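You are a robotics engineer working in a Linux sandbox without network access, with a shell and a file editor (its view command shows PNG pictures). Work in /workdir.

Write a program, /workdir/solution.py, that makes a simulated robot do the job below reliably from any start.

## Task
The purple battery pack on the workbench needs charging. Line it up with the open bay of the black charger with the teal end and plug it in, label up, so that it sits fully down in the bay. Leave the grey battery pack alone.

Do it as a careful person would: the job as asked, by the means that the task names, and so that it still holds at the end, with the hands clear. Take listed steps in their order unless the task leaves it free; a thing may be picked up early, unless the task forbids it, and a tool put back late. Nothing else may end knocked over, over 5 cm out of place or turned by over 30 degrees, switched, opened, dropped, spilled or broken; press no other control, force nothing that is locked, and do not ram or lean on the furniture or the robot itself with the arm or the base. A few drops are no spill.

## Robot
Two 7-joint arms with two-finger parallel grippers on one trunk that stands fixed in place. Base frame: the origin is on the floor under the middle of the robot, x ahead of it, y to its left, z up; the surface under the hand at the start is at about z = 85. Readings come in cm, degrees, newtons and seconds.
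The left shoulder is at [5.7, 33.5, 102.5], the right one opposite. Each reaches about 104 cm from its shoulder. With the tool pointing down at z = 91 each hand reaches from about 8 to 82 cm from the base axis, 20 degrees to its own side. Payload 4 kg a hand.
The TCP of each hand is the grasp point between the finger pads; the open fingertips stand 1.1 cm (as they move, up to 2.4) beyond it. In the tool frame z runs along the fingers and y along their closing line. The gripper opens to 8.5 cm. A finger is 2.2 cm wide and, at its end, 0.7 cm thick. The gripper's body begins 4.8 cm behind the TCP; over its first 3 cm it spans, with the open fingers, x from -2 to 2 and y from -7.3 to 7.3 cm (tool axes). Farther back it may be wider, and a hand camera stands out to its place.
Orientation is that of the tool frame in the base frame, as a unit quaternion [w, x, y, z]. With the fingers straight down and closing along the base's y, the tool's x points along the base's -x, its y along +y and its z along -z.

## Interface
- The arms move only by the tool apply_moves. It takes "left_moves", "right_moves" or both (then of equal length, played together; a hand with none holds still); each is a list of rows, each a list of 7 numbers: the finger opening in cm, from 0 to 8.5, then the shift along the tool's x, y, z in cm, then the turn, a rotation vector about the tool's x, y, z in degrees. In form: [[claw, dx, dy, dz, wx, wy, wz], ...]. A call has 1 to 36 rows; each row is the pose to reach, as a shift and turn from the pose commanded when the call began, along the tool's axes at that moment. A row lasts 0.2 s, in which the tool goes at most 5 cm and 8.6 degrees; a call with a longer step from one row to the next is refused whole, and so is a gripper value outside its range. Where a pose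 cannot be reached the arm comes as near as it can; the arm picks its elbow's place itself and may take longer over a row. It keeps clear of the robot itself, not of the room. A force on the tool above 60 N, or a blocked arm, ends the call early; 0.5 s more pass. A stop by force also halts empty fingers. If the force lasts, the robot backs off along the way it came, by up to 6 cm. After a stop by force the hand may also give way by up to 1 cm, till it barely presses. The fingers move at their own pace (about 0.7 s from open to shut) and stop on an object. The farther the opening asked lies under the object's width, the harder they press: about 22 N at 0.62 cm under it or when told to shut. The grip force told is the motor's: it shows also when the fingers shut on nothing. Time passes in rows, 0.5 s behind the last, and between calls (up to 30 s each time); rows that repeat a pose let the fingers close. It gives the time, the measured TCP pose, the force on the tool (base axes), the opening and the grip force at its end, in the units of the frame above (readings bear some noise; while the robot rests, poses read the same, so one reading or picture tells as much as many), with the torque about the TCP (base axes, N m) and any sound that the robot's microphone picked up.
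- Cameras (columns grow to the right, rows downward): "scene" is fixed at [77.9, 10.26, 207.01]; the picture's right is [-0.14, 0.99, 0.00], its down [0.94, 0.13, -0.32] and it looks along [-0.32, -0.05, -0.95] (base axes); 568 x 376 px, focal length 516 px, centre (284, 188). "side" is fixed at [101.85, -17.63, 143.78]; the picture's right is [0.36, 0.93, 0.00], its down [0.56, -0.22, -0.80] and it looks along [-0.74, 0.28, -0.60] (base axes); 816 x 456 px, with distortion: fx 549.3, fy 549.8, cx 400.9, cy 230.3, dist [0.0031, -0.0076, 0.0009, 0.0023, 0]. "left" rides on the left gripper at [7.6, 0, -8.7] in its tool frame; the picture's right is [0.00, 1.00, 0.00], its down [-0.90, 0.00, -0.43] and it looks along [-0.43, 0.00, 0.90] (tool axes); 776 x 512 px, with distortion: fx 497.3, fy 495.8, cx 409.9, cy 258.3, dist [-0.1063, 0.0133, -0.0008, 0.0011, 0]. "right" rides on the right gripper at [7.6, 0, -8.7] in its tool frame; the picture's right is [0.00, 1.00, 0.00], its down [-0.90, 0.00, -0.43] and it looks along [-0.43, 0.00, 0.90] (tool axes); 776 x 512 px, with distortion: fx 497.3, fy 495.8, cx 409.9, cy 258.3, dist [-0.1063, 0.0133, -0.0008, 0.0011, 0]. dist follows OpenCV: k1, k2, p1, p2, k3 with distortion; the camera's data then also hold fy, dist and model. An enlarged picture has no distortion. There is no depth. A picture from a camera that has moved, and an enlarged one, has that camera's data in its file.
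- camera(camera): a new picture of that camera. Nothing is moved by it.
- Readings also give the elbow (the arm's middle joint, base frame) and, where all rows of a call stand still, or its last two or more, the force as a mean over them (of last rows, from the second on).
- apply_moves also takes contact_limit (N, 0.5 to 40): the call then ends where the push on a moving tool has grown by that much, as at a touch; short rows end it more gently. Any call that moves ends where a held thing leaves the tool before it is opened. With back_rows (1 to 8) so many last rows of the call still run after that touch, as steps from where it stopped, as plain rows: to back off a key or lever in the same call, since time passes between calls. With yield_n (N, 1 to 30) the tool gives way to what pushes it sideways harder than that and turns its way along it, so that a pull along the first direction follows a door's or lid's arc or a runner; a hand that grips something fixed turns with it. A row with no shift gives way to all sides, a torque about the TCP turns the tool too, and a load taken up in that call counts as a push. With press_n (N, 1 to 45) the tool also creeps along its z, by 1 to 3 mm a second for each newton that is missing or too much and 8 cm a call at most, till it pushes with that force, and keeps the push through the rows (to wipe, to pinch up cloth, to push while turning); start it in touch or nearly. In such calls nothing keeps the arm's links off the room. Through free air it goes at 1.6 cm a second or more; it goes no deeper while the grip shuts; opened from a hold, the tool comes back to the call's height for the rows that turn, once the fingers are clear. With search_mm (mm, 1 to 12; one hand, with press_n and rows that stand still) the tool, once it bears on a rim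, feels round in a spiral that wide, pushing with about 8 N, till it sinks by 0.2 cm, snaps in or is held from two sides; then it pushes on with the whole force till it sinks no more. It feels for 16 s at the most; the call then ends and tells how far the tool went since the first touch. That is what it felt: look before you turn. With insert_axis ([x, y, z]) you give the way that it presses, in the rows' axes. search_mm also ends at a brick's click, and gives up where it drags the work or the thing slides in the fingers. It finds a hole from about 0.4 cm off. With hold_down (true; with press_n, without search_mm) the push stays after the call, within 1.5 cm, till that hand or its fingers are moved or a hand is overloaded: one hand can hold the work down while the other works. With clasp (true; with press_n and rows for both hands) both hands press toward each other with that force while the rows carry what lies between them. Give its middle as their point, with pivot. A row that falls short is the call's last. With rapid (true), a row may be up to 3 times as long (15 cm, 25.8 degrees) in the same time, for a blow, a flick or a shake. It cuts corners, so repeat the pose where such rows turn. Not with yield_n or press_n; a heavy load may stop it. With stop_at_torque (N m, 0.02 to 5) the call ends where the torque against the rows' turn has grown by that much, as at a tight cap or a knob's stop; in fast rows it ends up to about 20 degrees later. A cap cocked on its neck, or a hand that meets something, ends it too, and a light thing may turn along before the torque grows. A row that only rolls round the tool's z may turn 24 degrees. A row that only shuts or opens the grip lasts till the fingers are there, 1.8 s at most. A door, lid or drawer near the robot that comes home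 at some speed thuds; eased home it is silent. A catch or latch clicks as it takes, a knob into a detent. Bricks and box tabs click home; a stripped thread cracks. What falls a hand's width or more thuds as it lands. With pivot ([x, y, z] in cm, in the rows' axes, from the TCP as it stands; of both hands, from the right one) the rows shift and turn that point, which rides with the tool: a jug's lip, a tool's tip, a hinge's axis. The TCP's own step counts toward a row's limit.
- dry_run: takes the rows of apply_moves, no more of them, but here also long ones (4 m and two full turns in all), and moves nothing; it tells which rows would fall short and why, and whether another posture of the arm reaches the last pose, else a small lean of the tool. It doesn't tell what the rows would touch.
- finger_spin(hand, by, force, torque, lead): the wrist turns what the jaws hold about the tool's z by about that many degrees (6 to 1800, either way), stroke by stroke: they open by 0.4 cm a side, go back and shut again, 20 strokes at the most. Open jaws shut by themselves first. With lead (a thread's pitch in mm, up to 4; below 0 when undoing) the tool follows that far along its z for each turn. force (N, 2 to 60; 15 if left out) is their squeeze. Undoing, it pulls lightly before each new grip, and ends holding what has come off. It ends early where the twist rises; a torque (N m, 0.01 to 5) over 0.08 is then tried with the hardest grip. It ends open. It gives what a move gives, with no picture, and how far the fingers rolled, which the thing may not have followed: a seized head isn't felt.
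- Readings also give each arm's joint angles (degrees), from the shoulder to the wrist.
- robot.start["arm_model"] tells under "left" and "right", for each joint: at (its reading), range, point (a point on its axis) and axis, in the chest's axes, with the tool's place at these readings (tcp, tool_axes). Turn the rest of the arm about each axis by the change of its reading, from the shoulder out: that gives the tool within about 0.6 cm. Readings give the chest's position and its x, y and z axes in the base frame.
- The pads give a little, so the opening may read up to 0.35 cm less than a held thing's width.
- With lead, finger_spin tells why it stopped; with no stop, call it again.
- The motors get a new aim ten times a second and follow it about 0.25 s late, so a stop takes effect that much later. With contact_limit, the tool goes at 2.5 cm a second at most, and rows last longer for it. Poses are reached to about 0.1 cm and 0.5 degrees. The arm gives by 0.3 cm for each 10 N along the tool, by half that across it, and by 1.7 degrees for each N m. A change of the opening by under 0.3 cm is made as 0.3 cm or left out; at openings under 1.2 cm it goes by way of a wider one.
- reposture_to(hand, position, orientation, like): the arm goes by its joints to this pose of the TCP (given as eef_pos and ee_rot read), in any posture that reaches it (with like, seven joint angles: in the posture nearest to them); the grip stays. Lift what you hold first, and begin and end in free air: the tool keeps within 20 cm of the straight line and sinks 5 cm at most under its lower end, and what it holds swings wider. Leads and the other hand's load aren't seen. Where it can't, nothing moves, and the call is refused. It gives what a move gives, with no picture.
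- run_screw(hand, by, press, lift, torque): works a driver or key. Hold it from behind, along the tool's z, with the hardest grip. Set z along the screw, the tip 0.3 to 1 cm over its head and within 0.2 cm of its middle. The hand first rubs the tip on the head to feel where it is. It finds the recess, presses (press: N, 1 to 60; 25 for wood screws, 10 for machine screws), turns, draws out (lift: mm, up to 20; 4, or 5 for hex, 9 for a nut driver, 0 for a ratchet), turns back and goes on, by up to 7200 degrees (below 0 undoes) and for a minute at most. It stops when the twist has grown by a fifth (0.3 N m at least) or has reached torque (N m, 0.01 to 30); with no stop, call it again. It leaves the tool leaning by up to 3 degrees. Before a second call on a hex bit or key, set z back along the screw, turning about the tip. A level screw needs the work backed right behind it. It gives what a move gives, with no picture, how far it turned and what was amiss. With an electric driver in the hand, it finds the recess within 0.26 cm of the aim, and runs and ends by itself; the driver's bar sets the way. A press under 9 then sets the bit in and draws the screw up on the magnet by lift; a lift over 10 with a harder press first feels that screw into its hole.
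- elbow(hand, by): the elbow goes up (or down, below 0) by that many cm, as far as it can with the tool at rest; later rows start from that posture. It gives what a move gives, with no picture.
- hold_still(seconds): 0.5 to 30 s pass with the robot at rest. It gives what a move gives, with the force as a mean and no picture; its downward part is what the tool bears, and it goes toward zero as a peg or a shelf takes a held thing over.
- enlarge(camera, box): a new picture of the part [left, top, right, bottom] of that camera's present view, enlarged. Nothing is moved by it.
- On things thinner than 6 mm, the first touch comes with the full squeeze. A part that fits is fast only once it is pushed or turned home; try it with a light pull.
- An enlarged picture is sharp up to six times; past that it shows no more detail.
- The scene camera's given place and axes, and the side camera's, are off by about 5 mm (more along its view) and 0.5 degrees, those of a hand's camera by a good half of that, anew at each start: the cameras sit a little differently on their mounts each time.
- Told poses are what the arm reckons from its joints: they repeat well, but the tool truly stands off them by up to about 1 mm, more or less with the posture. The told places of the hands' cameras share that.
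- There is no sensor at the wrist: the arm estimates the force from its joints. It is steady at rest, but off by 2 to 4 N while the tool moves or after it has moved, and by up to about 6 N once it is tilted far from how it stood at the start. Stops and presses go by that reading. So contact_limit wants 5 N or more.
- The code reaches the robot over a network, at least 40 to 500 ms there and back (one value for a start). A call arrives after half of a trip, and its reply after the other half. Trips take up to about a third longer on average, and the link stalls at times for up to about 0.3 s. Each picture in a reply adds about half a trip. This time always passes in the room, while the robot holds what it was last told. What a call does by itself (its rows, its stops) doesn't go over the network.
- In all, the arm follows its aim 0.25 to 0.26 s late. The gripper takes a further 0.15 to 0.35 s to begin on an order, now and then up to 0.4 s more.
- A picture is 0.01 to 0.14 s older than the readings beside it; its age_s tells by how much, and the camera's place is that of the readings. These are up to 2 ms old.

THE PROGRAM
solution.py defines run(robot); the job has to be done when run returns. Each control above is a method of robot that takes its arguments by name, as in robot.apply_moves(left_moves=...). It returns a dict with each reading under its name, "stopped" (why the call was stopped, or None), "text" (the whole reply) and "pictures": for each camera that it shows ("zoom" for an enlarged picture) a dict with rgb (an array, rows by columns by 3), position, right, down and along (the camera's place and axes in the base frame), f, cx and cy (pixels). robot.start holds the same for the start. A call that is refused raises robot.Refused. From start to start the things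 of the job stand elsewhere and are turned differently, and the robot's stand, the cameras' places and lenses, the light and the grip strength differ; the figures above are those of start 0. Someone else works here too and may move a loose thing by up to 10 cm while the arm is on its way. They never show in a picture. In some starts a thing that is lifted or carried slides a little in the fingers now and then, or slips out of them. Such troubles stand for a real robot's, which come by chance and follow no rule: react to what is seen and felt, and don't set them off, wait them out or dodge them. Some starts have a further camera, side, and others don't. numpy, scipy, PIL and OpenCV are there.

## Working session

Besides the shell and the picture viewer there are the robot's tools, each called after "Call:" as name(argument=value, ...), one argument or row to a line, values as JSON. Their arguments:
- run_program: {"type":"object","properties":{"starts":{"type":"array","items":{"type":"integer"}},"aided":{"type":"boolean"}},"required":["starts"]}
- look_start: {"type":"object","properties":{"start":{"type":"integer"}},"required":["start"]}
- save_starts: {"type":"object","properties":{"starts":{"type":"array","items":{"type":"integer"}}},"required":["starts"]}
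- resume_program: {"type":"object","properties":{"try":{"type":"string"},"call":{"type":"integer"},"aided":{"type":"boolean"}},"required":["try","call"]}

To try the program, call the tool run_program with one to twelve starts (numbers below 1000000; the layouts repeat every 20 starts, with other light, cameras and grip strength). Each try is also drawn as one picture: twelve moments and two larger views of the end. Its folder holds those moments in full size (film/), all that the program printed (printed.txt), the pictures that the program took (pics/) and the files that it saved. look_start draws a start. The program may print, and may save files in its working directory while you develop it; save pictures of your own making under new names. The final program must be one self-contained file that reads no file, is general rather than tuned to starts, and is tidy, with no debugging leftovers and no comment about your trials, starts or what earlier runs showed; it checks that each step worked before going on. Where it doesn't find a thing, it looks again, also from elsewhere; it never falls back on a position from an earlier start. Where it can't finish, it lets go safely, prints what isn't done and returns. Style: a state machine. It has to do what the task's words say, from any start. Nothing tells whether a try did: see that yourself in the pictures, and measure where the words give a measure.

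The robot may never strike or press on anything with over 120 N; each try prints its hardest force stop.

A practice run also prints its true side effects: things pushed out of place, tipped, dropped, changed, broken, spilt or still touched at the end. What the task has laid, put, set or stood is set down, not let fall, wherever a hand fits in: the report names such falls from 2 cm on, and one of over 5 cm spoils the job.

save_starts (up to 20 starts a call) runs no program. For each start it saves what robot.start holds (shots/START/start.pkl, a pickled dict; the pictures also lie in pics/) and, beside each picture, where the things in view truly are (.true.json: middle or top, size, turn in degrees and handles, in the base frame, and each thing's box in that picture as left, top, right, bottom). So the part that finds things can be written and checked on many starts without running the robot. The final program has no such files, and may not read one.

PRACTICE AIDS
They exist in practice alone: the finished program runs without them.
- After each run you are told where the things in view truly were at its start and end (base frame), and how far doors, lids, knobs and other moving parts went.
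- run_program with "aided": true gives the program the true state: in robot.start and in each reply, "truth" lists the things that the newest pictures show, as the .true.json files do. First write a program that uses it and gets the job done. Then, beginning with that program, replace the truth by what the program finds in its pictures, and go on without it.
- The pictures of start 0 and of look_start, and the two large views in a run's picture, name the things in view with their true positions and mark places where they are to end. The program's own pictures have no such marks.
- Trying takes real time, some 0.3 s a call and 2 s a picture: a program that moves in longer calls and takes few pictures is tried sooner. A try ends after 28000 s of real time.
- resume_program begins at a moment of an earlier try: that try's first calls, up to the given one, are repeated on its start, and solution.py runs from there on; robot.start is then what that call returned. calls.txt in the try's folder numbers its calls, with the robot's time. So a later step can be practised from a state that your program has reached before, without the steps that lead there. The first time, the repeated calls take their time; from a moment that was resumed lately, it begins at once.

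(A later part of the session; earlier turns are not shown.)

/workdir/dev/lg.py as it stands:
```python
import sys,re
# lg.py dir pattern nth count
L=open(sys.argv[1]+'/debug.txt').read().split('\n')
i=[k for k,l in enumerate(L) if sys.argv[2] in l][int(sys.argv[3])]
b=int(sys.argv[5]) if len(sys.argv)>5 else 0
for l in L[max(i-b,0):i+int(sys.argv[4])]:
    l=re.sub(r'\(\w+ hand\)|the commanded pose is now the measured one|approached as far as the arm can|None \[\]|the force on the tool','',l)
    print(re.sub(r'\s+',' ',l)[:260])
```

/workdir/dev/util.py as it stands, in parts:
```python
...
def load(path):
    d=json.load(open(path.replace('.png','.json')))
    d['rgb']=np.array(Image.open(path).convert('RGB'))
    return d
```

```bash
cd /workdir && python dev/lg.py runs/016_start3 "State: grasp" 0 70 | cut -c1-330
```

```text
State: grasp
TRUTH [19.9 -0.6 87.7] yaw 37.0 tilt 0
 29.7 left [62.98, 1.51, 94.29] 126.6 0.0 [0.8, -0.7, 1.6] [27.3, 53.7, -4.9, 40.5, 3.9, 86.1, 22.9] E [36.39, 17.98, 127.38] 
 32.6 left [63.13, 1.37, 95.42] -179.7 0.0 [0.2, 0.2, 0.2] [30.3, 53.5, 4.7, 38.6, -3.6, 88.0, -27.8] E [35.5, 16.4, 127.5] 
 34.8 left [63.05, 1.4, 92.78] 179.9 0.0 [0.1, -0.1, 2.5] [30.4, 53.9, 4.5, 42.5, -3.5, 83.8, -27.2] E [35.59, 16.3, 127.22] stopped in row 2 : changed by as much as was asked; the commanded pose now lies on the row's line, as far along as the tool got []
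DRAG 0 10 [5, 0, 0] 0
 38.2 left [68.02, 1.25, 92.79] 179.8 0.0 [-2.6, -0.3, 7.6] [27.6, 65.8, 4.7, 16.8, -4.3, 97.3, -26.0] E [40.32, 15.72, 119.7] 
 40.7 left [67.45, 1.25, 97.17] 179.8 0.0 [1.7, -0.5, -0.1] [27.8, 64.1, 4.9, 12.3, -4.4, 102.3, -26.5] E [39.8, 15.8, 120.79] stopped in row 2 : the arm was blocked (upper arm on something outside); ['left hand out of reach, : row 2 (row 2: joint 4 at its end
 43.2 left [67.45, 1.25, 97.19] 179.8 8.52 [1.5, -0.7, 0.4] [27.8, 64.2, 5.0, 12.2, -4.4, 102.4, -26.5] E [39.79, 15.79, 120.7] None ['hardest press of base, trunk or arm so far: 57 N', 'stops so far: 1']
 pack [68.02 1.21 90.4 ] [ -0. 0.2 -56.7]
TRUTH [24.8 -0.8 87.7] yaw 33.0 tilt 0
 46.1 left [67.46, 1.25, 97.18] 179.8 3.04 [1.6, -0.7, 0.3] [27.8, 64.2, 5.0, 12.2, -4.4, 102.4, -26.5] E [39.79, 15.79, 120.7] None ['hardest press of base, trunk or arm so far: 57 N', 'stops so far: 1']
 48.4 left [67.99, 1.29, 95.3] -179.9 3.04 [-0.3, -0.7, -1.0] [46.1, 39.7, 18.9, 78.7, 12.4, 34.2, -42.9] E [25.11, 13.9, 134.69] None ['hardest press of base, trunk or arm so far: 57 N', 'stops so far: 1']
 50.6 left [68.03, 1.19, 92.95] -179.9 3.04 [-0.4, -0.1, 1.5] [46.5, 41.5, 19.4, 80.3, 12.5, 31.2, -44.1] E [25.7, 13.08, 133.89] stopped in row 2 : changed by as much as was asked; the commanded pose now lies on the row's line, as far along as the tool got ['
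DRAG 3 10 [-5, 0, 0] 35
 54.1 left [63.49, 1.05, 92.92] 179.9 3.08 [4.3, -1.4, 9.7] [53.6, 37.7, 24.1, 89.8, 14.7, 26.4, -49.5] E [21.91, 12.51, 135.6] None ['hardest press of base, trunk or arm so far: 57 N', 'stops so far: 1']
 55.5 left [63.14, 1.14, 97.93] -179.9 3.04 [-0.2, -1.8, -0.6] [52.3, 33.6, 22.1, 85.3, 13.8, 35.1, -46.1] E [20.8, 14.79, 137.39] None ['hardest press of base, trunk or arm so far: 57 N', 'stops so far: 1']
 57.8 left [63.12, 1.13, 97.95] -179.9 8.52 [-0.3, -1.8, -0.5] [52.4, 33.6, 22.2, 85.3, 13.9, 35.1, -46.1] E [20.8, 14.79, 137.39] None ['hardest press of base, trunk or arm so far: 57 N', 'stops so far: 1']
 pack [63.46 1.02 90.43] [ 0. 0.2 -47.1]
TRUTH [20.2 -1. 87.7] yaw 43.0 tilt 0
 60.6 left [63.12, 1.13, 97.95] -179.9 3.0 [-0.2, -1.8, -0.5] [52.4, 33.6, 22.2, 85.3, 13.9, 35.1, -46.1] E [20.8, 14.79, 137.39] None ['hardest press of base, trunk or arm so far: 57 N', 'stops so far: 1']
 62.7 left [63.46, 1.09, 95.42] -179.9 3.0 [0.6, -0.7, 0.5] [31.0, 54.5, 6.8, 36.5, -5.2, 89.2, -27.1] E [35.7, 15.83, 126.92] None ['hardest press of base, trunk or arm so far: 57 N', 'stops so far: 1']
 64.9 left [63.4, 0.94, 92.76] -179.9 3.0 [0.3, -0.2, 1.3] [31.1, 54.8, 6.4, 40.8, -5.4, 84.5, -26.9] E [35.81, 15.69, 126.71] stopped in row 2 : changed by as much as was asked; the commanded pose now lies on the row's line, as far along as the tool got ['har
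DRAG 3 16 [0, 4, 0] 0
 68.4 left [63.62, 4.47, 92.7] 179.9 3.28 [2.3, -5.5, 16.2] [28.1, 51.2, 6.0, 48.4, -5.4, 79.7, -23.4] E [35.2, 18.0, 128.8] None ['hardest press of base, trunk or arm so far: 57 N', 'stops so far: 1']
 69.5 left [63.54, 4.95, 96.72] -180.0 3.0 [1.3, -0.1, -0.3] [28.0, 50.7, 6.3, 42.1, -4.9, 87.4, -23.7] E [35.01, 18.21, 129.11] stopped in row 3 : the held thing left the tool; ['hardest press of base, trunk or arm so far: 57 N', 'stops so far: 1']
 71.5 left [63.55, 4.95, 96.72] -180.0 8.52 [0.9, 0.4, -0.1] [27.9, 50.8, 6.3, 41.8, -4.9, 87.6, -23.7] E [35.1, 18.19, 129.0] None ['hardest press of base, trunk or arm so far: 57 N', 'stops so far: 1']
 pack [63.54 5.04 90.38] [ 0. 0.2 -46.8]
TRUTH [20.3 3. 87.7] yaw 43.0 tilt 0
 74.5 left [63.55, 4.95, 96.72] -180.0 0.0 [0.9, 0.4, -0.1] [27.9, 50.8, 6.3, 41.8, -4.9, 87.6, -23.7] E [35.1, 18.19, 129.0] None ['hardest press of base, trunk or arm so far: 57 N', 'stops so far: 1']
 75.6 left [63.56, 5.03, 95.35] -180.0 0.0 [0.6, 0.1, 1.0] [27.9, 50.9, 6.2, 44.1, -4.9, 85.2, -23.6] E [35.1, 18.19, 129.0] None ['hardest press of base, trunk or arm so far: 57 N', 'stops so far: 1']
 77.8 left [63.53, 5.03, 92.77] -180.0 0.0 [-0.3, 0.2, 2.7] [28.0, 51.4, 6.1, 47.7, -4.8, 81.1, -23.5] E [35.29, 17.99, 128.71] stopped in row 2 : changed by as much as was asked; the commanded pose now lies on the row's line, as far along as the tool got ['ha
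DRAG 0 16 [0, -4, 0] 0
 81.2 left [63.77, 1.34, 92.78] -179.9 0.0 [0.1, 4.6, 16.3] [30.6, 54.8, 6.2, 40.6, -4.9, 84.4, -26.6] E [35.92, 15.9, 126.71] None ['hardest press of base, trunk or arm so far: 57 N', 'stops so far: 1']
 82.7 left [63.56, 1.03, 97.54] -180.0 0.0 [0.3, 0.6, 0.1] [30.5, 54.8, 6.2, 31.9, -5.1, 93.4, -27.2] E [35.88, 16.01, 126.73] None ['hardest press of base, trunk or arm so far: 57 N', 'stops so far: 1']
 85.0 left [63.56, 1.02, 97.54] -180.0 8.52 [0.4, 0.6, 0.0] [30.5, 54.8, 6.2, 31.8, -5.1, 93.4, -27.2] E [35.99, 16.02, 126.59] None ['hardest press of base, trunk or arm so far: 57 N', 'stops so far: 1']
 pack [63.74 1.22 90.4 ] [ 0. 0.2 -46.8]
TRUTH [20.6 -0.8 87.7] yaw 43.0 tilt 0
 88.1 left [63.56, 1.02, 97.53] -180.0 0.0 [0.4, 0.5, -0.1] [30.5, 54.9, 6.2, 31.8, -5.1, 93.4, -27.2] E [35.99, 16.02, 126.59] None ['hardest press of base, trunk or arm so far: 57 N', 'stops so far: 1']
 89.2 left [63.71, 1.25, 95.45] -180.0 0.0 [0.4, 0.5, 0.2] [30.4, 54.8, 6.1, 35.8, -5.0, 89.5, -26.8] E [36.01, 16.09, 126.7] None ['hardest press of base, trunk or arm so far: 57 N', 'stops so far: 1']
 91.4 left [63.71, 1.25, 92.78] -180.0 0.0 [0.8, -0.3, 1.9] [30.5, 55.1, 6.0, 40.0, -4.9, 85.0, -26.7] E [35.99, 15.91, 126.51] stopped in row 2 : changed by as much as was asked; the commanded pose now lies on the row's line, as far along as the tool got ['ha
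DRAG 0 10 [4, 0, 0] 0
 94.9 left [67.61, 1.14, 92.77] 179.9 0.0 [-3.7, -0.1, 9.8] [28.1, 64.5, 6.0, 19.6, -5.6, 95.8, -26.0] E [39.8, 15.61, 120.49] None ['hardest press of base, trunk or arm so far: 57 N', 'stops so far: 1']
 97.0 left [67.11, 1.22, 97.44] 180.0 0.0 [0.9, 0.4, 0.7] [27.9, 64.3, 6.0, 11.4, -5.7, 103.5, -26.7] E [39.79, 15.71, 120.7] stopped in row 3 : the arm was blocked (upper arm on something outside); ['left hand out of reach, : row 3 (row 3: joint 4 at its end 
 99.9 left [67.12, 1.22, 97.48] 180.0 8.52 [0.8, 0.4, 0.4] [27.9, 64.3, 6.0, 11.3, -5.7, 103.6, -26.7] E [39.79, 15.71, 120.7] None ['hardest press of base, trunk or arm so far: 57 N', 'stops so far: 2']
 pack [67.61 1.1 90.41] [ -0. 0.2 -47.2]
TRUTH [24.4 -0.9 87.7] yaw 43.0 tilt 0
 102.8 left [67.12, 1.22, 97.48] 180.0 0.0 [0.8, 0.4, 0.4] [27.9, 64.3, 6.0, 11.3, -5.7, 103.6, -26.7] E [39.79, 15.71, 120.7] None ['hardest press of base, trunk or arm so far: 57 N', 'stops so far: 2']
 105.2 left [67.61, 1.13, 95.42] 180.0 0.0 [-1.2, -1.1, -0.6] [47.1, 39.4, 20.0, 79.1, 11.3, 34.3, -42.4] E [24.7, 13.7, 134.78] None ['hardest press of base, trunk or arm so far: 57 N', 'stops so far: 2']
 107.3 left [67.62, 1.07, 92.99] -180.0 0.0 [-0.5, -0.7, 0.4] [47.8, 41.2, 20.9, 81.3, 11.7, 30.5, -44.0] E [25.2, 12.69, 134.0] stopped in row 2 : changed by as much as was asked; the commanded pose now lies on the row's line, as far along as the tool got ['h
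DRAG 0 14 [-4, 0, 0] 35
 110.8 left [64.12, 0.95, 92.96] 179.9 0.0 [3.2, -0.2, 14.3] [53.7, 38.3, 24.9, 89.3, 13.4, 25.6, -48.5] E [21.99, 12.19, 135.31] None ['hardest press of base, trunk or arm so far: 57 N', 'stops so far: 2']
 112.3 left [63.71, 1.06, 97.58] -180.0 0.0 [-1.1, -0.2, -1.9] [52.6, 34.5, 23.1, 84.9, 12.8, 34.4, -45.3] E [21.12, 14.31, 137.02] None ['hardest press of base, trunk or arm so far: 57 N', 'stops so far: 2']
 114.8 left [63.71, 1.05, 97.58] -180.0 8.52 [-1.4, -0.3, -1.9] [52.6, 34.5, 23.1, 84.9, 12.8, 34.4, -45.3] E [21.12, 14.31, 137.02] None ['hardest press of base, trunk or arm so far: 57 N', 'stops so far: 2']
 pack [63.63 1.02 90.42] [ 0. 0.2 -47.3]
TRUTH [20.4 -1. 87.7] yaw 43.0 tilt 0
```

```bash
cd /workdir && python - <<'E'
import re
L=open('runs/014_start7/debug.txt').read().split('\n')
idx=[i for i,l in enumerate(L) if 'out of reach' in l]
show=set()
for i in idx: show|=set(range(i-3,i+2))
last=None
for i in sorted(show):
    if i>=len(L): continue
    if last is not None and i!=last+1: print('...')
    l=re.sub(r'\(\w+ hand\)|the commanded pose is now the measured one|approached as far as the arm can|None \[\]|the force on the tool','',L[i])
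    print(re.sub(r'\s+',' ',l)[:330]); last=i
E
```

```text
TIP [6.6 5.4 9.3] [ 0 -1 0]
 291.0 left [62.92, 2.13, 99.75] -89.3 5.4 [-2.4, -1.4, -6.6] [79.1, 38.8, 54.7, 102.9, 23.6, 9.5, -156.5] E [11.91, 6.9, 134.9] 
 held [ 62.04 2.1 100.43] [-54.1 0.2 90.4] in grip [-0.02 -0.04 -0.09] [-0.2 0.3 0. ]
 292.6 left elbow 4.0 [62.94, 2.19, 99.74] -89.3 5.4 [-2.3, -1.2, -6.7] [78.0, 38.1, 52.7, 102.9, 30.9, 10.1, -163.1] E [12.29, 7.4, 135.29] None ['left hand out of reach, : row 1']
 294.1 left [62.95, 2.18, 94.89] -89.7 5.4 [-1.4, -1.2, -4.5] [78.5, 44.8, 55.0, 106.0, 28.1, 2.1, -165.1] E [12.8, 3.71, 131.9] 
 held [62.08 2.16 95.58] [-53.9 0.3 89.9] in grip [-0.02 -0.04 -0.09] [-0.2 0.3 0. ]
 295.4 left elbow 5.2 [62.94, 2.18, 94.91] -89.7 5.4 [-1.3, -1.2, -4.4] [78.5, 44.8, 55.0, 106.0, 28.1, 2.2, -165.1] E [12.81, 3.69, 131.98] None ['left hand out of reach, : row 1']
 297.9 left [62.93, 2.18, 91.82] -90.0 5.4 [-1.3, -2.6, -3.3] [79.7, 50.5, 57.3, 107.6, 24.6, -2.9, -165.9] E [12.7, 0.89, 128.81] stopped in row 3 : changed by as much as was asked; the commanded pose now lies on the row's line, as far along as the tool got []
...
 314.8 left [43.03, 2.18, 113.01] -90.2 8.53 [1.2, -0.3, 1.3] [27.8, 25.1, -21.4, 60.5, -171.1, -95.7, 43.8] E [21.9, 25.31, 140.7] 
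 318.9 left [51.12, 2.36, 111.41] 178.2 8.53 [-0.3, 0.8, 0.2] [22.1, 39.5, -41.0, 44.5, -149.9, -104.6, 132.8] E [30.8, 23.68, 135.21] 
 320.7 left elbow 1.8 [51.13, 2.34, 111.43] 178.4 8.53 [1.1, 0.7, -0.1] [29.7, 36.1, -18.4, 44.9, -164.1, -101.7, 139.9] E [27.7, 21.29, 136.58] 
 324.1 left [56.02, 2.45, 110.35] 121.9 8.53 [0.5, -1.2, -1.3] [12.0, 59.1, -104.2, 47.0, -96.6, -117.4, 175.4] E [41.3, 26.91, 124.59] None ['left hand out of reach, : row 10 (row 10: joint 6, 7 at its end (1 is at the shoulder); short by 0.5 cm and 4.0 degrees)']
 pack [63.7 2.05 90.46] [0.7 0.1 0. ]
...
TRUTH [20.8 -0.3 87.7] yaw 90.0 tilt 0
 grip left 180 0 -2.9
State: approach
 325.8 left elbow 12.6 [56.0, 2.43, 110.39] 122.0 8.53 [0.5, -1.3, -1.3] [12.1, 59.1, -104.1, 47.0, -96.7, -117.4, 175.4] E [41.31, 26.81, 124.61] None ['left hand out of reach, : row 1']
 327.7 left [48.17, 2.14, 102.54] 121.8 8.53 [-1.0, 0.3, 1.1] [4.3, 60.3, -97.2, 67.8, -116.0, -106.7, 160.2] E [42.2, 31.5, 123.9] 
 329.7 left elbow 14.9 [48.16, 2.12, 102.49] 121.8 8.53 [-0.9, 0.9, 1.1] [7.1, 43.5, -63.6, 67.9, -142.0, -89.4, 175.1] E [34.41, 30.4, 133.42] None ['left hand out of reach, : row 1']
 332.6 left [48.25, 2.16, 102.53] -179.9 8.53 [0.7, -0.7, 1.0] [9.6, 40.4, -55.3, 67.9, -147.6, -87.0, 120.6] E [32.62, 29.3, 134.89] 
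...
 seat [ 0.12 0.01 -0.06] [ 0. 0. -0.2]
State: finish
 401.1 left [42.87, 2.07, 112.98] -179.5 8.53 [-1.4, 0.0, 0.1] [21.2, 27.3, -35.3, 60.1, -164.4, -97.0, 128.0] E [23.9, 26.7, 139.99] 
 404.2 left [39.5, 17.77, 116.58] 108.8 8.53 [1.5, -2.5, 0.9] [-20.9, 45.1, -114.4, 75.2, -133.2, -117.3, 175.5] E [33.0, 44.81, 132.59] None ['left hand out of reach, : row 12 (row 12: joint 6, 7 at its end (1 is at the shoulder); short by 0.3 cm and 1.0 degrees)']
 405.2 left elbow 11.6 [39.49, 17.77, 116.59] 109.0 8.53 [1.6, -2.3, 1.0] [-20.9, 45.0, -114.3, 75.2, -133.3, -117.2, 175.5] E [32.9, 44.78, 132.59] None ['left hand out of reach, : row 1']
 406.0 left [39.41, 17.83, 116.51] 108.6 8.53 [0.7, -2.2, 0.7] [-21.0, 45.2, -114.5, 75.6, -133.3, -117.2, 175.7] E [32.99, 44.91, 132.61] None ['left hand out of reach, : row 1 (row 1: joint 6, 7 at its end (1 is at the shoulder); short by 0.9 cm and 4.0 degrees)']
 417.9 left reposture [35.99, 33.96, 120.53] 34.8 8.53 [0.4, -2.0, -1.2] [-10.3, -0.7, -8.0, 77.9, -0.1, 102.7, 147.5] E [5.3, 33.38, 144.62] 
```

```bash
cd /workdir && python - <<'E'
import pickle,numpy as np
s=pickle.load(open('shots/0/start.pkl','rb'))
print(s['arm_model']['left'])
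E
python dev/lg.py runs/015_start0 "State: tip_over" 0 45 12 | cut -c1-250
```

```text
{'at': [-29.73, 24.51, -60.33, 78.98, 21.04, 88.48, 151.19], 'range': [[-175.0, 175.0], [-126.0, 126.0], [-175.0, 175.0], [2.0, 145.0], [-175.0, 175.0], [-117.0, 117.0], [-175.0, 175.0]], 'point': [[6.0, 33.0, -12.84], [5.73, 33.47, 0.0], [13.0, 38.35, 19.14], [20.29, 42.15, 38.52], [38.26, 31.58, 38.17], [47.53, 26.45, 37.88], [47.5, 26.42, 21.14]], 'axis': [[0.0, 0.0, -1.0], [-0.4959, 0.8684, 0.0], [0.3602, 0.2057, 0.9099], [0.4412, 0.8219, -0.3604], [0.8757, -0.4821, -0.0275], [0.4823, 0.876, -0.0016], [-0.0015, -0.001, -1.0]], 'slides': [False, False, False, False, False, False, False], 'tcp': [47.47, 26.41, 6.93], 'tool_axes': [[-1.0, 0.0003, 0.0015], [0.0003, 1.0, -0.001], [-0.0015, -0.001, -1.0]]}
 131.9 right [63.89, 0.82, 90.39] -112.7 8.52 [0.3, -2.2, -0.5] [28.7, 58.9, -5.1, 36.7, 4.1, 84.9, 35.6] E [37.8, -16.21, 124.3] 
 between [63.87 0.78 91.54] [ 0. 0. 67.1]
 134.6 right [63.89, 0.82, 90.36] -113.1 5.4 [-1.1, -3.7, 0.0] [28.7, 58.8, -5.0, 36.8, 4.1, 84.8, 35.2] E [37.8, -16.21, 124.3] 
State: lift
 held [63.87 0.78 91.54] [ 0. 0. 67.1] in grip [-0.05 0.01 -0.03] [-0.4 -0.2 0.2]
 137.3 right [63.81, 0.84, 98.11] -113.1 5.4 [-0.8, -0.9, -4.6] [29.3, 59.5, -4.8, 21.3, 4.0, 99.7, 35.8] E [37.79, -15.7, 123.88] 
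 held [63.79 0.8 99.29] [ 0. 0. 67.1] in grip [-0.05 0.01 -0.03] [-0.4 -0.2 0.2]
State: carry
 140.8 right [48.18, 1.93, 98.16] -113.1 5.48 [-1.7, -1.6, -2.8] [36.7, 35.7, -4.9, 68.5, 2.7, 76.2, 25.5] E [26.01, -18.81, 136.71] 
 held [48.16 1.89 99.34] [ 0. 0. 67.1] in grip [-0.05 0.01 -0.03] [-0.4 -0.2 0.2]
 143.1 right [47.97, 2.03, 98.1] -89.9 5.4 [-1.8, -0.7, -2.0] [34.2, 36.1, -10.5, 68.3, 6.4, 76.6, 45.9] E [26.8, -19.59, 136.49] 
 held [47.97 1.99 99.28] [-0.1 0.2 90.3] in grip [-0.05 0.01 -0.03] [-0.4 -0.2 0.2]
State: tip_over
TIP [9.3 5.4 6.6] [ 0 -1 0]
 147.2 right [70.19, 2.02, 98.02] -90.9 5.48 [-4.1, -3.6, -5.6] [57.6, 41.8, 27.3, 86.1, 51.0, 20.8, 3.1] E [21.71, -9.5, 133.7] 
 held [69.24 1.98 98.71] [-53.9 -0.2 89.8] in grip [-0.05 0.01 -0.03] [-0.4 -0.2 0.2]
 149.4 right [70.22, 1.95, 93.44] -89.7 5.48 [-2.1, -3.6, -5.1] [61.7, 47.4, 34.7, 89.0, 53.9, 13.4, -5.1] E [21.4, -5.82, 130.71] 
 held [69.27 1.9 94.13] [-54.1 0.2 90.4] in grip [-0.05 0.01 -0.03] [-0.4 -0.2 0.2]
 151.9 right elbow 2.1 [70.25, 1.93, 93.48] -89.7 5.48 [-3.4, -5.1, -4.9] [52.3, 44.6, 18.2, 88.5, 74.8, 22.4, -19.1] E [24.61, -9.9, 132.29] 
 153.5 right [70.2, 2.04, 92.89] -90.2 3.96 [-4.5, -4.2, -2.2] [52.7, 45.2, 18.8, 88.6, 75.5, 21.6, -20.6] E [24.57, -9.5, 132.02] stopped in row 1 : changed by as much as was asked; the commanded pose now lies on the row's line, as far along as the 
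 155.5 right [70.23, 2.05, 93.22] -90.2 0.0 [-3.4, -4.3, -2.4] [52.5, 44.9, 18.4, 88.5, 75.0, 21.9, -19.7] E [24.61, -9.69, 132.2] 
 157.9 right [70.31, 1.94, 93.35] -90.1 7.36 [-1.9, -3.3, 1.0] [52.0, 44.6, 18.0, 88.3, 74.4, 22.1, -18.8] E [24.7, -9.91, 132.3] 
 160.7 right [67.02, 1.99, 95.64] -90.2 7.44 [-2.6, -5.5, -1.8] [55.1, 40.1, 17.9, 92.7, 74.4, 24.5, -19.3] E [22.1, -10.99, 134.51] 
 162.3 right [66.98, 1.94, 103.62] -90.2 7.44 [-4.2, -3.9, -2.9] [49.8, 33.0, 9.4, 87.3, 62.2, 32.8, 0.0] E [21.29, -15.8, 137.71] 
 164.4 right [66.97, 1.96, 103.59] -90.2 8.52 [-4.2, -3.8, -2.9] [49.8, 33.1, 9.5, 87.3, 62.2, 32.8, -0.1] E [21.3, -15.69, 137.7] 
State: inspect
 167.2 right [48.0, 2.03, 112.96] -90.5 8.52 [0.1, -0.3, 0.8] [33.3, 35.6, -17.0, 42.5, 10.2, 102.6, 44.5] E [26.7, -20.11, 136.81] 
 170.7 right [56.41, 0.0, 111.04] -153.0 8.52 [-0.6, -0.6, 0.8] [25.9, 40.1, -8.3, 37.6, -3.1, 97.4, -5.9] E [30.6, -21.7, 134.69] 
 174.1 right [64.9, -1.92, 109.11] 145.4 8.52 [-1.5, -1.8, 1.5] [30.3, 35.9, 6.4, 51.1, -5.0, 73.4, -61.1] E [27.6, -20.99, 136.49] 
 pack None
 178.6 right [66.65, -1.75, 108.61] -153.1 8.52 [-1.8, -1.5, -0.1] [29.3, 49.9, 0.1, 22.9, 4.7, 96.1, -1.0] E [34.3, -17.71, 129.6] 
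 182.5 right [68.52, -1.64, 108.07] -92.6 8.52 [-2.3, -2.5, -0.8] [20.4, 34.2, -13.1, 61.2, 11.5, 55.6, 57.3] E [28.3, -25.29, 137.39] 
 pack None
 body [9.3 5.4 6.6] [ 0 -1 0] [76.01 2.36 91.42] [ 0. 0. 92.1] 0.09
State: plan
TRUTH [28. 0.3 88.3] yaw -177.0 tilt 90
 grip left 0 30 39.7
 188.1 right [48.01, 1.89, 113.03] -92.4 8.52 [-0.4, -1.7, 2.3] [34.3, 35.1, -13.7, 42.8, 8.0, 102.4, 43.8] E [26.2, -19.9, 136.99] 
 191.9 right [35.92, -33.96, 120.62] -35.0 8.52 [0.0, -0.9, 0.7] [-10.8, -0.8, -8.4, 77.9, -0.1, 102.8, 147.4] E [5.18, -33.42, 144.6] 
State: sight_charger
 195.5 left [47.96, 1.85, 113.05] 34.9 8.52 [-0.5, 1.1, 0.4] [22.7, 33.5, -31.6, 49.0, 16.9, 101.2, 98.5] E [27.4, 24.69, 137.8] 
 199.0 left [51.26, 1.9, 107.49] 107.4 8.52 [-1.3, 0.2, 0.6] [27.1, 34.6, -15.8, 54.4, 9.0, 91.6, 32.7] E [27.39, 22.7, 137.2] 
 202.5 left [54.43, 1.96, 101.85] 179.9 8.52 [-0.8, 0.3, 1.1] [32.6, 38.8, 0.1, 55.8, -0.1, 85.7, -32.4] E [28.52, 19.31, 135.3] 
 charger [60.07 4.34 90.5 ] [ 0. -0. 2.]
 207.3 left [55.24, 1.95, 101.81] 90.3 8.52 [-0.7, 0.6, 0.2] [24.0, 41.1, -19.1, 53.6, 12.5, 86.9, 50.4] E [31.39, 22.27, 134.29] 
 211.3 left [56.02, 2.01, 101.92] 0.1 8.52 [-0.4, 0.8, 0.4] [17.1, 44.9, -37.5, 51.5, 25.5, 89.8, 134.3] E [34.31, 25.0, 132.51] 
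 charger [59.7 4.35 90.41] [-0. -0. 2.2]
 error [-0.01 0.21 -0. ]
State: plan
TRUTH [23.3 -1.8 88.3] yaw -177.0 tilt 90
 grip left 0 30 31.8
State: approach
 214.3 left elbow 2.1 [55.94, 2.07, 101.91] 0.2 8.52 [-0.3, 0.9, 1.3] [24.6, 41.5, -16.8, 52.3, 11.0, 87.2, 142.0] E [31.5, 21.99, 134.1] 
 218.4 left [57.95, 4.23, 102.45] 91.8 8.52 [-0.1, -0.9, 1.0] [30.1, 41.8, 2.9, 48.9, -1.9, 89.6, 60.3] E [30.61, 19.39, 133.8] 
 220.4 left [70.17, 2.77, 98.56] 91.9 8.52 [-0.2, 1.2, -0.5] [10.0, 54.1, -9.5, 39.9, -21.3, 77.8, 76.0] E [39.61, 27.59, 127.19] 
 224.1 left [75.8, 2.37, 95.67] 92.5 8.52 [0.7, 0.6, -0.2] [12.0, 73.0, -6.6, 3.4, -22.7, 94.4, 70.4] E [45.4, 25.21, 114.9] None ['the left upper arm leant on something, up to 37 N', 'hardest press of base, trunk or arm so far: 33 N']
 misfit 0.05229591836734694
```

```bash
cd /workdir && python - <<'E'
import glob,re,numpy as np
for d in sorted(glob.glob('runs/0*_start*')):
    try: t=open(d+'/debug.txt').read()
    except: continue
    last=None;state=''
    for l in t.split('\n'):
        if l.startswith('State'):
            state=l[7:]
            if state=='grasp': last=None
        m=re.search(r'in grip \[([-\d. ]+)\] \[([-\d. ]+)\]',l)
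        if m:
            v=np.array((m.group(1)+' '+m.group(2)).split(),float)
            if last is not None and (np.abs(v-last)[:3].max()>0.3 or np.abs(v-last)[3:].max()>2): print(d[5:],state,(v-last).round(1),'total',v.round(1))
            last=v
E
```

```text
007_start106 align [ 0.3  0.1 -1.5  0.2  4.9  0.1] total [ 0.3  0.6 -1.5 -0.1  5.   0.3]
007_start107 carry [ 0.  -0.  -0.5 -0.1 -0.1  0. ] total [ 0.1  0.2 -0.5 -0.2 -0.1  0.1]
007_start107 align [ 0.2  0.1 -0.6 -0.7 -0.4 -0.3] total [ 0.2  0.2 -0.7 -0.4 -0.3  0. ]
009_start203 carry [-0.2  0.1 -0.6 -0.1  0.1  0. ] total [-0.2 -0.2 -0.7  0.5 -0.2  0. ]
009_start205 lift [ 0.1 -0.  -0.6  0.2  1.3 -0.1] total [ 0.1  0.1 -0.7 -0.1  1.2  0. ]
009_start206 carry [-0.2  0.1 -0.7  0.3 -0.2 -0.2] total [-0.2 -0.  -0.7  0.1 -0.1  0.1]
009_start218 carry [ 0.1 -0.1 -0.5  0.1  0.8  0.2] total [ 0.   0.1 -0.7 -0.6  0.4  0.4]
009_start218 carry [-0.1 -0.1 -0.4  0.1  0.8 -0.2] total [-0.1  0.  -1.  -0.5  1.2  0.2]
011_start12 lift [ 0.   0.3 -3.3  0.2  0.3  2.1] total [ 0.   0.3 -3.2  0.   0.4  2.1]
013_start205 carry [ 0.1  0.  -0.6  0.   2.3  0.1] total [ 0.1  0.1 -0.6 -0.3  2.3 -0. ]
015_start3 lift [-0.  -0.  -0.7  0.3 -0.3  0. ] total [-0.   0.  -0.8  0.2 -0.  -0.1]
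015_start3 lift [ 1.5  0.  -3.2  0.3 -1.5  0. ] total [ 1.6 -0.  -3.2  0.2 -1.4 -0.2]
```

```bash
cd /workdir && python dev/lg.py runs/011_start12 "-3.2" 0 12 5 | cut -c1-260; echo; grep -n "in grip.*-3\.2" runs/015_start3/debug.txt runs/011_start12/debug.txt | head; python dev/lg.py runs/015_start3 "in grip [ 1.5" 0 14 6 | cut -c1-260
```

```text
 grip right 0 0 -0.6
State: approach
 32.2 right [54.7, -3.31, 102.3] -68.6 8.5 [-1.0, 0.2, 0.2] [24.3, 38.8, -15.3, 56.4, 9.3, 86.0, 74.5] E [30.1, -22.7, 135.4] 
 35.6 right [53.08, -2.97, 102.51] -137.7 8.5 [0.5, 0.6, 0.2] [32.0, 35.7, -0.7, 60.2, 0.3, 84.0, 9.7] E [27.1, -20.49, 136.69] 
 37.4 right [61.58, -3.66, 97.29] -137.7 8.5 [-1.7, 0.5, 0.6] [28.3, 48.4, 1.7, 45.6, -1.4, 86.0, 15.3] E [34.0, -18.61, 130.39] 
 40.5 right [65.8, -3.64, 94.42] -137.7 8.5 [-3.2, 0.9, 2.0] [26.7, 57.0, 2.1, 33.1, -1.4, 90.2, 16.7] E [37.78, -17.59, 125.39] 
 pack [65.58 -4.02 90.35] [ -0.1 -0.2 -137.4]
 42.2 right [65.93, -3.78, 94.16] -137.2 8.5 [-2.2, 1.2, 2.6] [26.3, 56.7, 1.8, 34.1, -1.6, 89.1, 17.5] E [37.81, -17.9, 125.61] 
 pack [65.6 -4.01 90.37] [ -0.1 -0.4 -137.4]
 room 4.24
State: grasp
 45.8 right [65.92, -3.69, 89.17] -137.2 8.5 [-1.7, 1.6, 2.3] [26.5, 57.4, 1.7, 41.7, -1.3, 80.5, 17.4] E [38.01, -17.59, 125.11] 
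 between [65.58 -4.01 90.36] [ 0.1 -0.2 -137.4]
 48.5 right [65.91, -3.72, 89.24] -137.2 6.61 [-1.6, 1.1, 2.4] [26.5, 57.3, 1.6, 41.8, -1.3, 80.5, 17.4] E [38.01, -17.7, 125.19] 
State: lift
 held [65.6 -4.09 90.36] [ 0. -0.1 -137.1] in grip [ 0.05 0.07 -0.07] [-0.2 -0.4 0.1]
 50.9 right [65.97, -3.69, 95.76] -137.2 1.57 [-0.5, 0.2, -1.4] [26.4, 56.3, 1.7, 32.0, -1.3, 91.1, 17.3] E [37.6, -17.9, 125.79] stopped in row 5 : the held thing left the tool; []

runs/011_start12/debug.txt:139:    held [49.21 -2.96 95.34] [  0.    0.2 -89.9] in grip [ 0.05  0.32 -3.23] [0.  0.4 2.1]
 99.2 left [44.42, 1.87, 93.47] 0.2 8.52 [0.4, -0.3, 0.6] [40.0, 23.5, -11.5, 103.8, 30.4, 43.3, 109.3] E [19.12, 22.67, 141.1] 
 between [43.96 1.82 94.67] [ 0.2 20.9 179.9]
 101.4 left [44.38, 1.89, 93.52] 0.1 6.6 [0.6, 0.1, 1.2] [40.1, 23.3, -11.4, 104.0, 30.6, 43.2, 109.0] E [18.99, 22.8, 141.19] 
State: lift
 held [43.91 1.91 94.66] [ 0.1 21.1 179.9] in grip [ 0.03 -0.01 0.03] [-0.1 0.1 -0.2]
 103.1 left [44.37, 1.91, 97.06] 0.1 5.6 [-0.5, -0.4, 0.6] [38.9, 20.7, -13.1, 100.5, 28.1, 48.9, 112.5] E [17.82, 24.19, 141.91] stopped in row 4 : the held thing left the tool; []
 held [43.62 1.92 94.66] [ 0.1 19.7 179.9] in grip [ 1.57 -0.01 -3.17] [ 0.2 -1.4 -0.2]
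State: carry
 105.1 left [44.65, 1.91, 100.11] -0.2 0.0 [-0.4, -0.4, 0.2] [27.6, 28.2, -19.0, 79.4, 10.6, 73.0, 132.7] E [23.69, 24.39, 139.7] 
 106.3 left [44.67, 1.79, 100.08] -9.9 0.0 [0.5, 0.7, 0.1] [26.1, 28.5, -21.6, 79.4, 11.7, 73.0, 141.5] E [24.12, 24.81, 139.61] 
 108.1 left [55.39, 1.29, 100.09] -9.9 0.0 [-0.5, 0.3, 0.7] [24.0, 41.3, -20.2, 56.7, 14.1, 82.9, 148.9] E [31.5, 22.31, 134.2] 
DROP edge [9.3 6.6 5.4] 10.7 -0.5 170
 110.4 left [55.37, 1.29, 100.1] -9.9 8.52 [-0.3, 0.3, 0.7] [24.0, 41.3, -20.2, 56.8, 14.1, 82.8, 148.9] E [31.38, 22.31, 134.21] 
State: recover
 111.4 left [55.37, 1.27, 102.15] -9.9 8.52 [0.8, 0.1, 0.3] [24.3, 40.9, -20.3, 53.6, 14.1, 86.2, 149.3] E [31.2, 22.19, 134.41] 
 112.9 left [55.38, 1.29, 102.12] -9.9 8.52 [0.8, 0.2, 0.3] [24.3, 41.0, -20.3, 53.6, 14.1, 86.2, 149.3] E [31.2, 22.19, 134.41] 
State: relocate
 pack None
 116.2 left [55.38, 1.25, 105.09] -9.9 8.52 [0.5, 1.0, 0.7] [24.9, 40.8, -20.4, 48.3, 14.1, 91.5, 149.9] E [31.0, 21.98, 134.51] 
State: inspect
```

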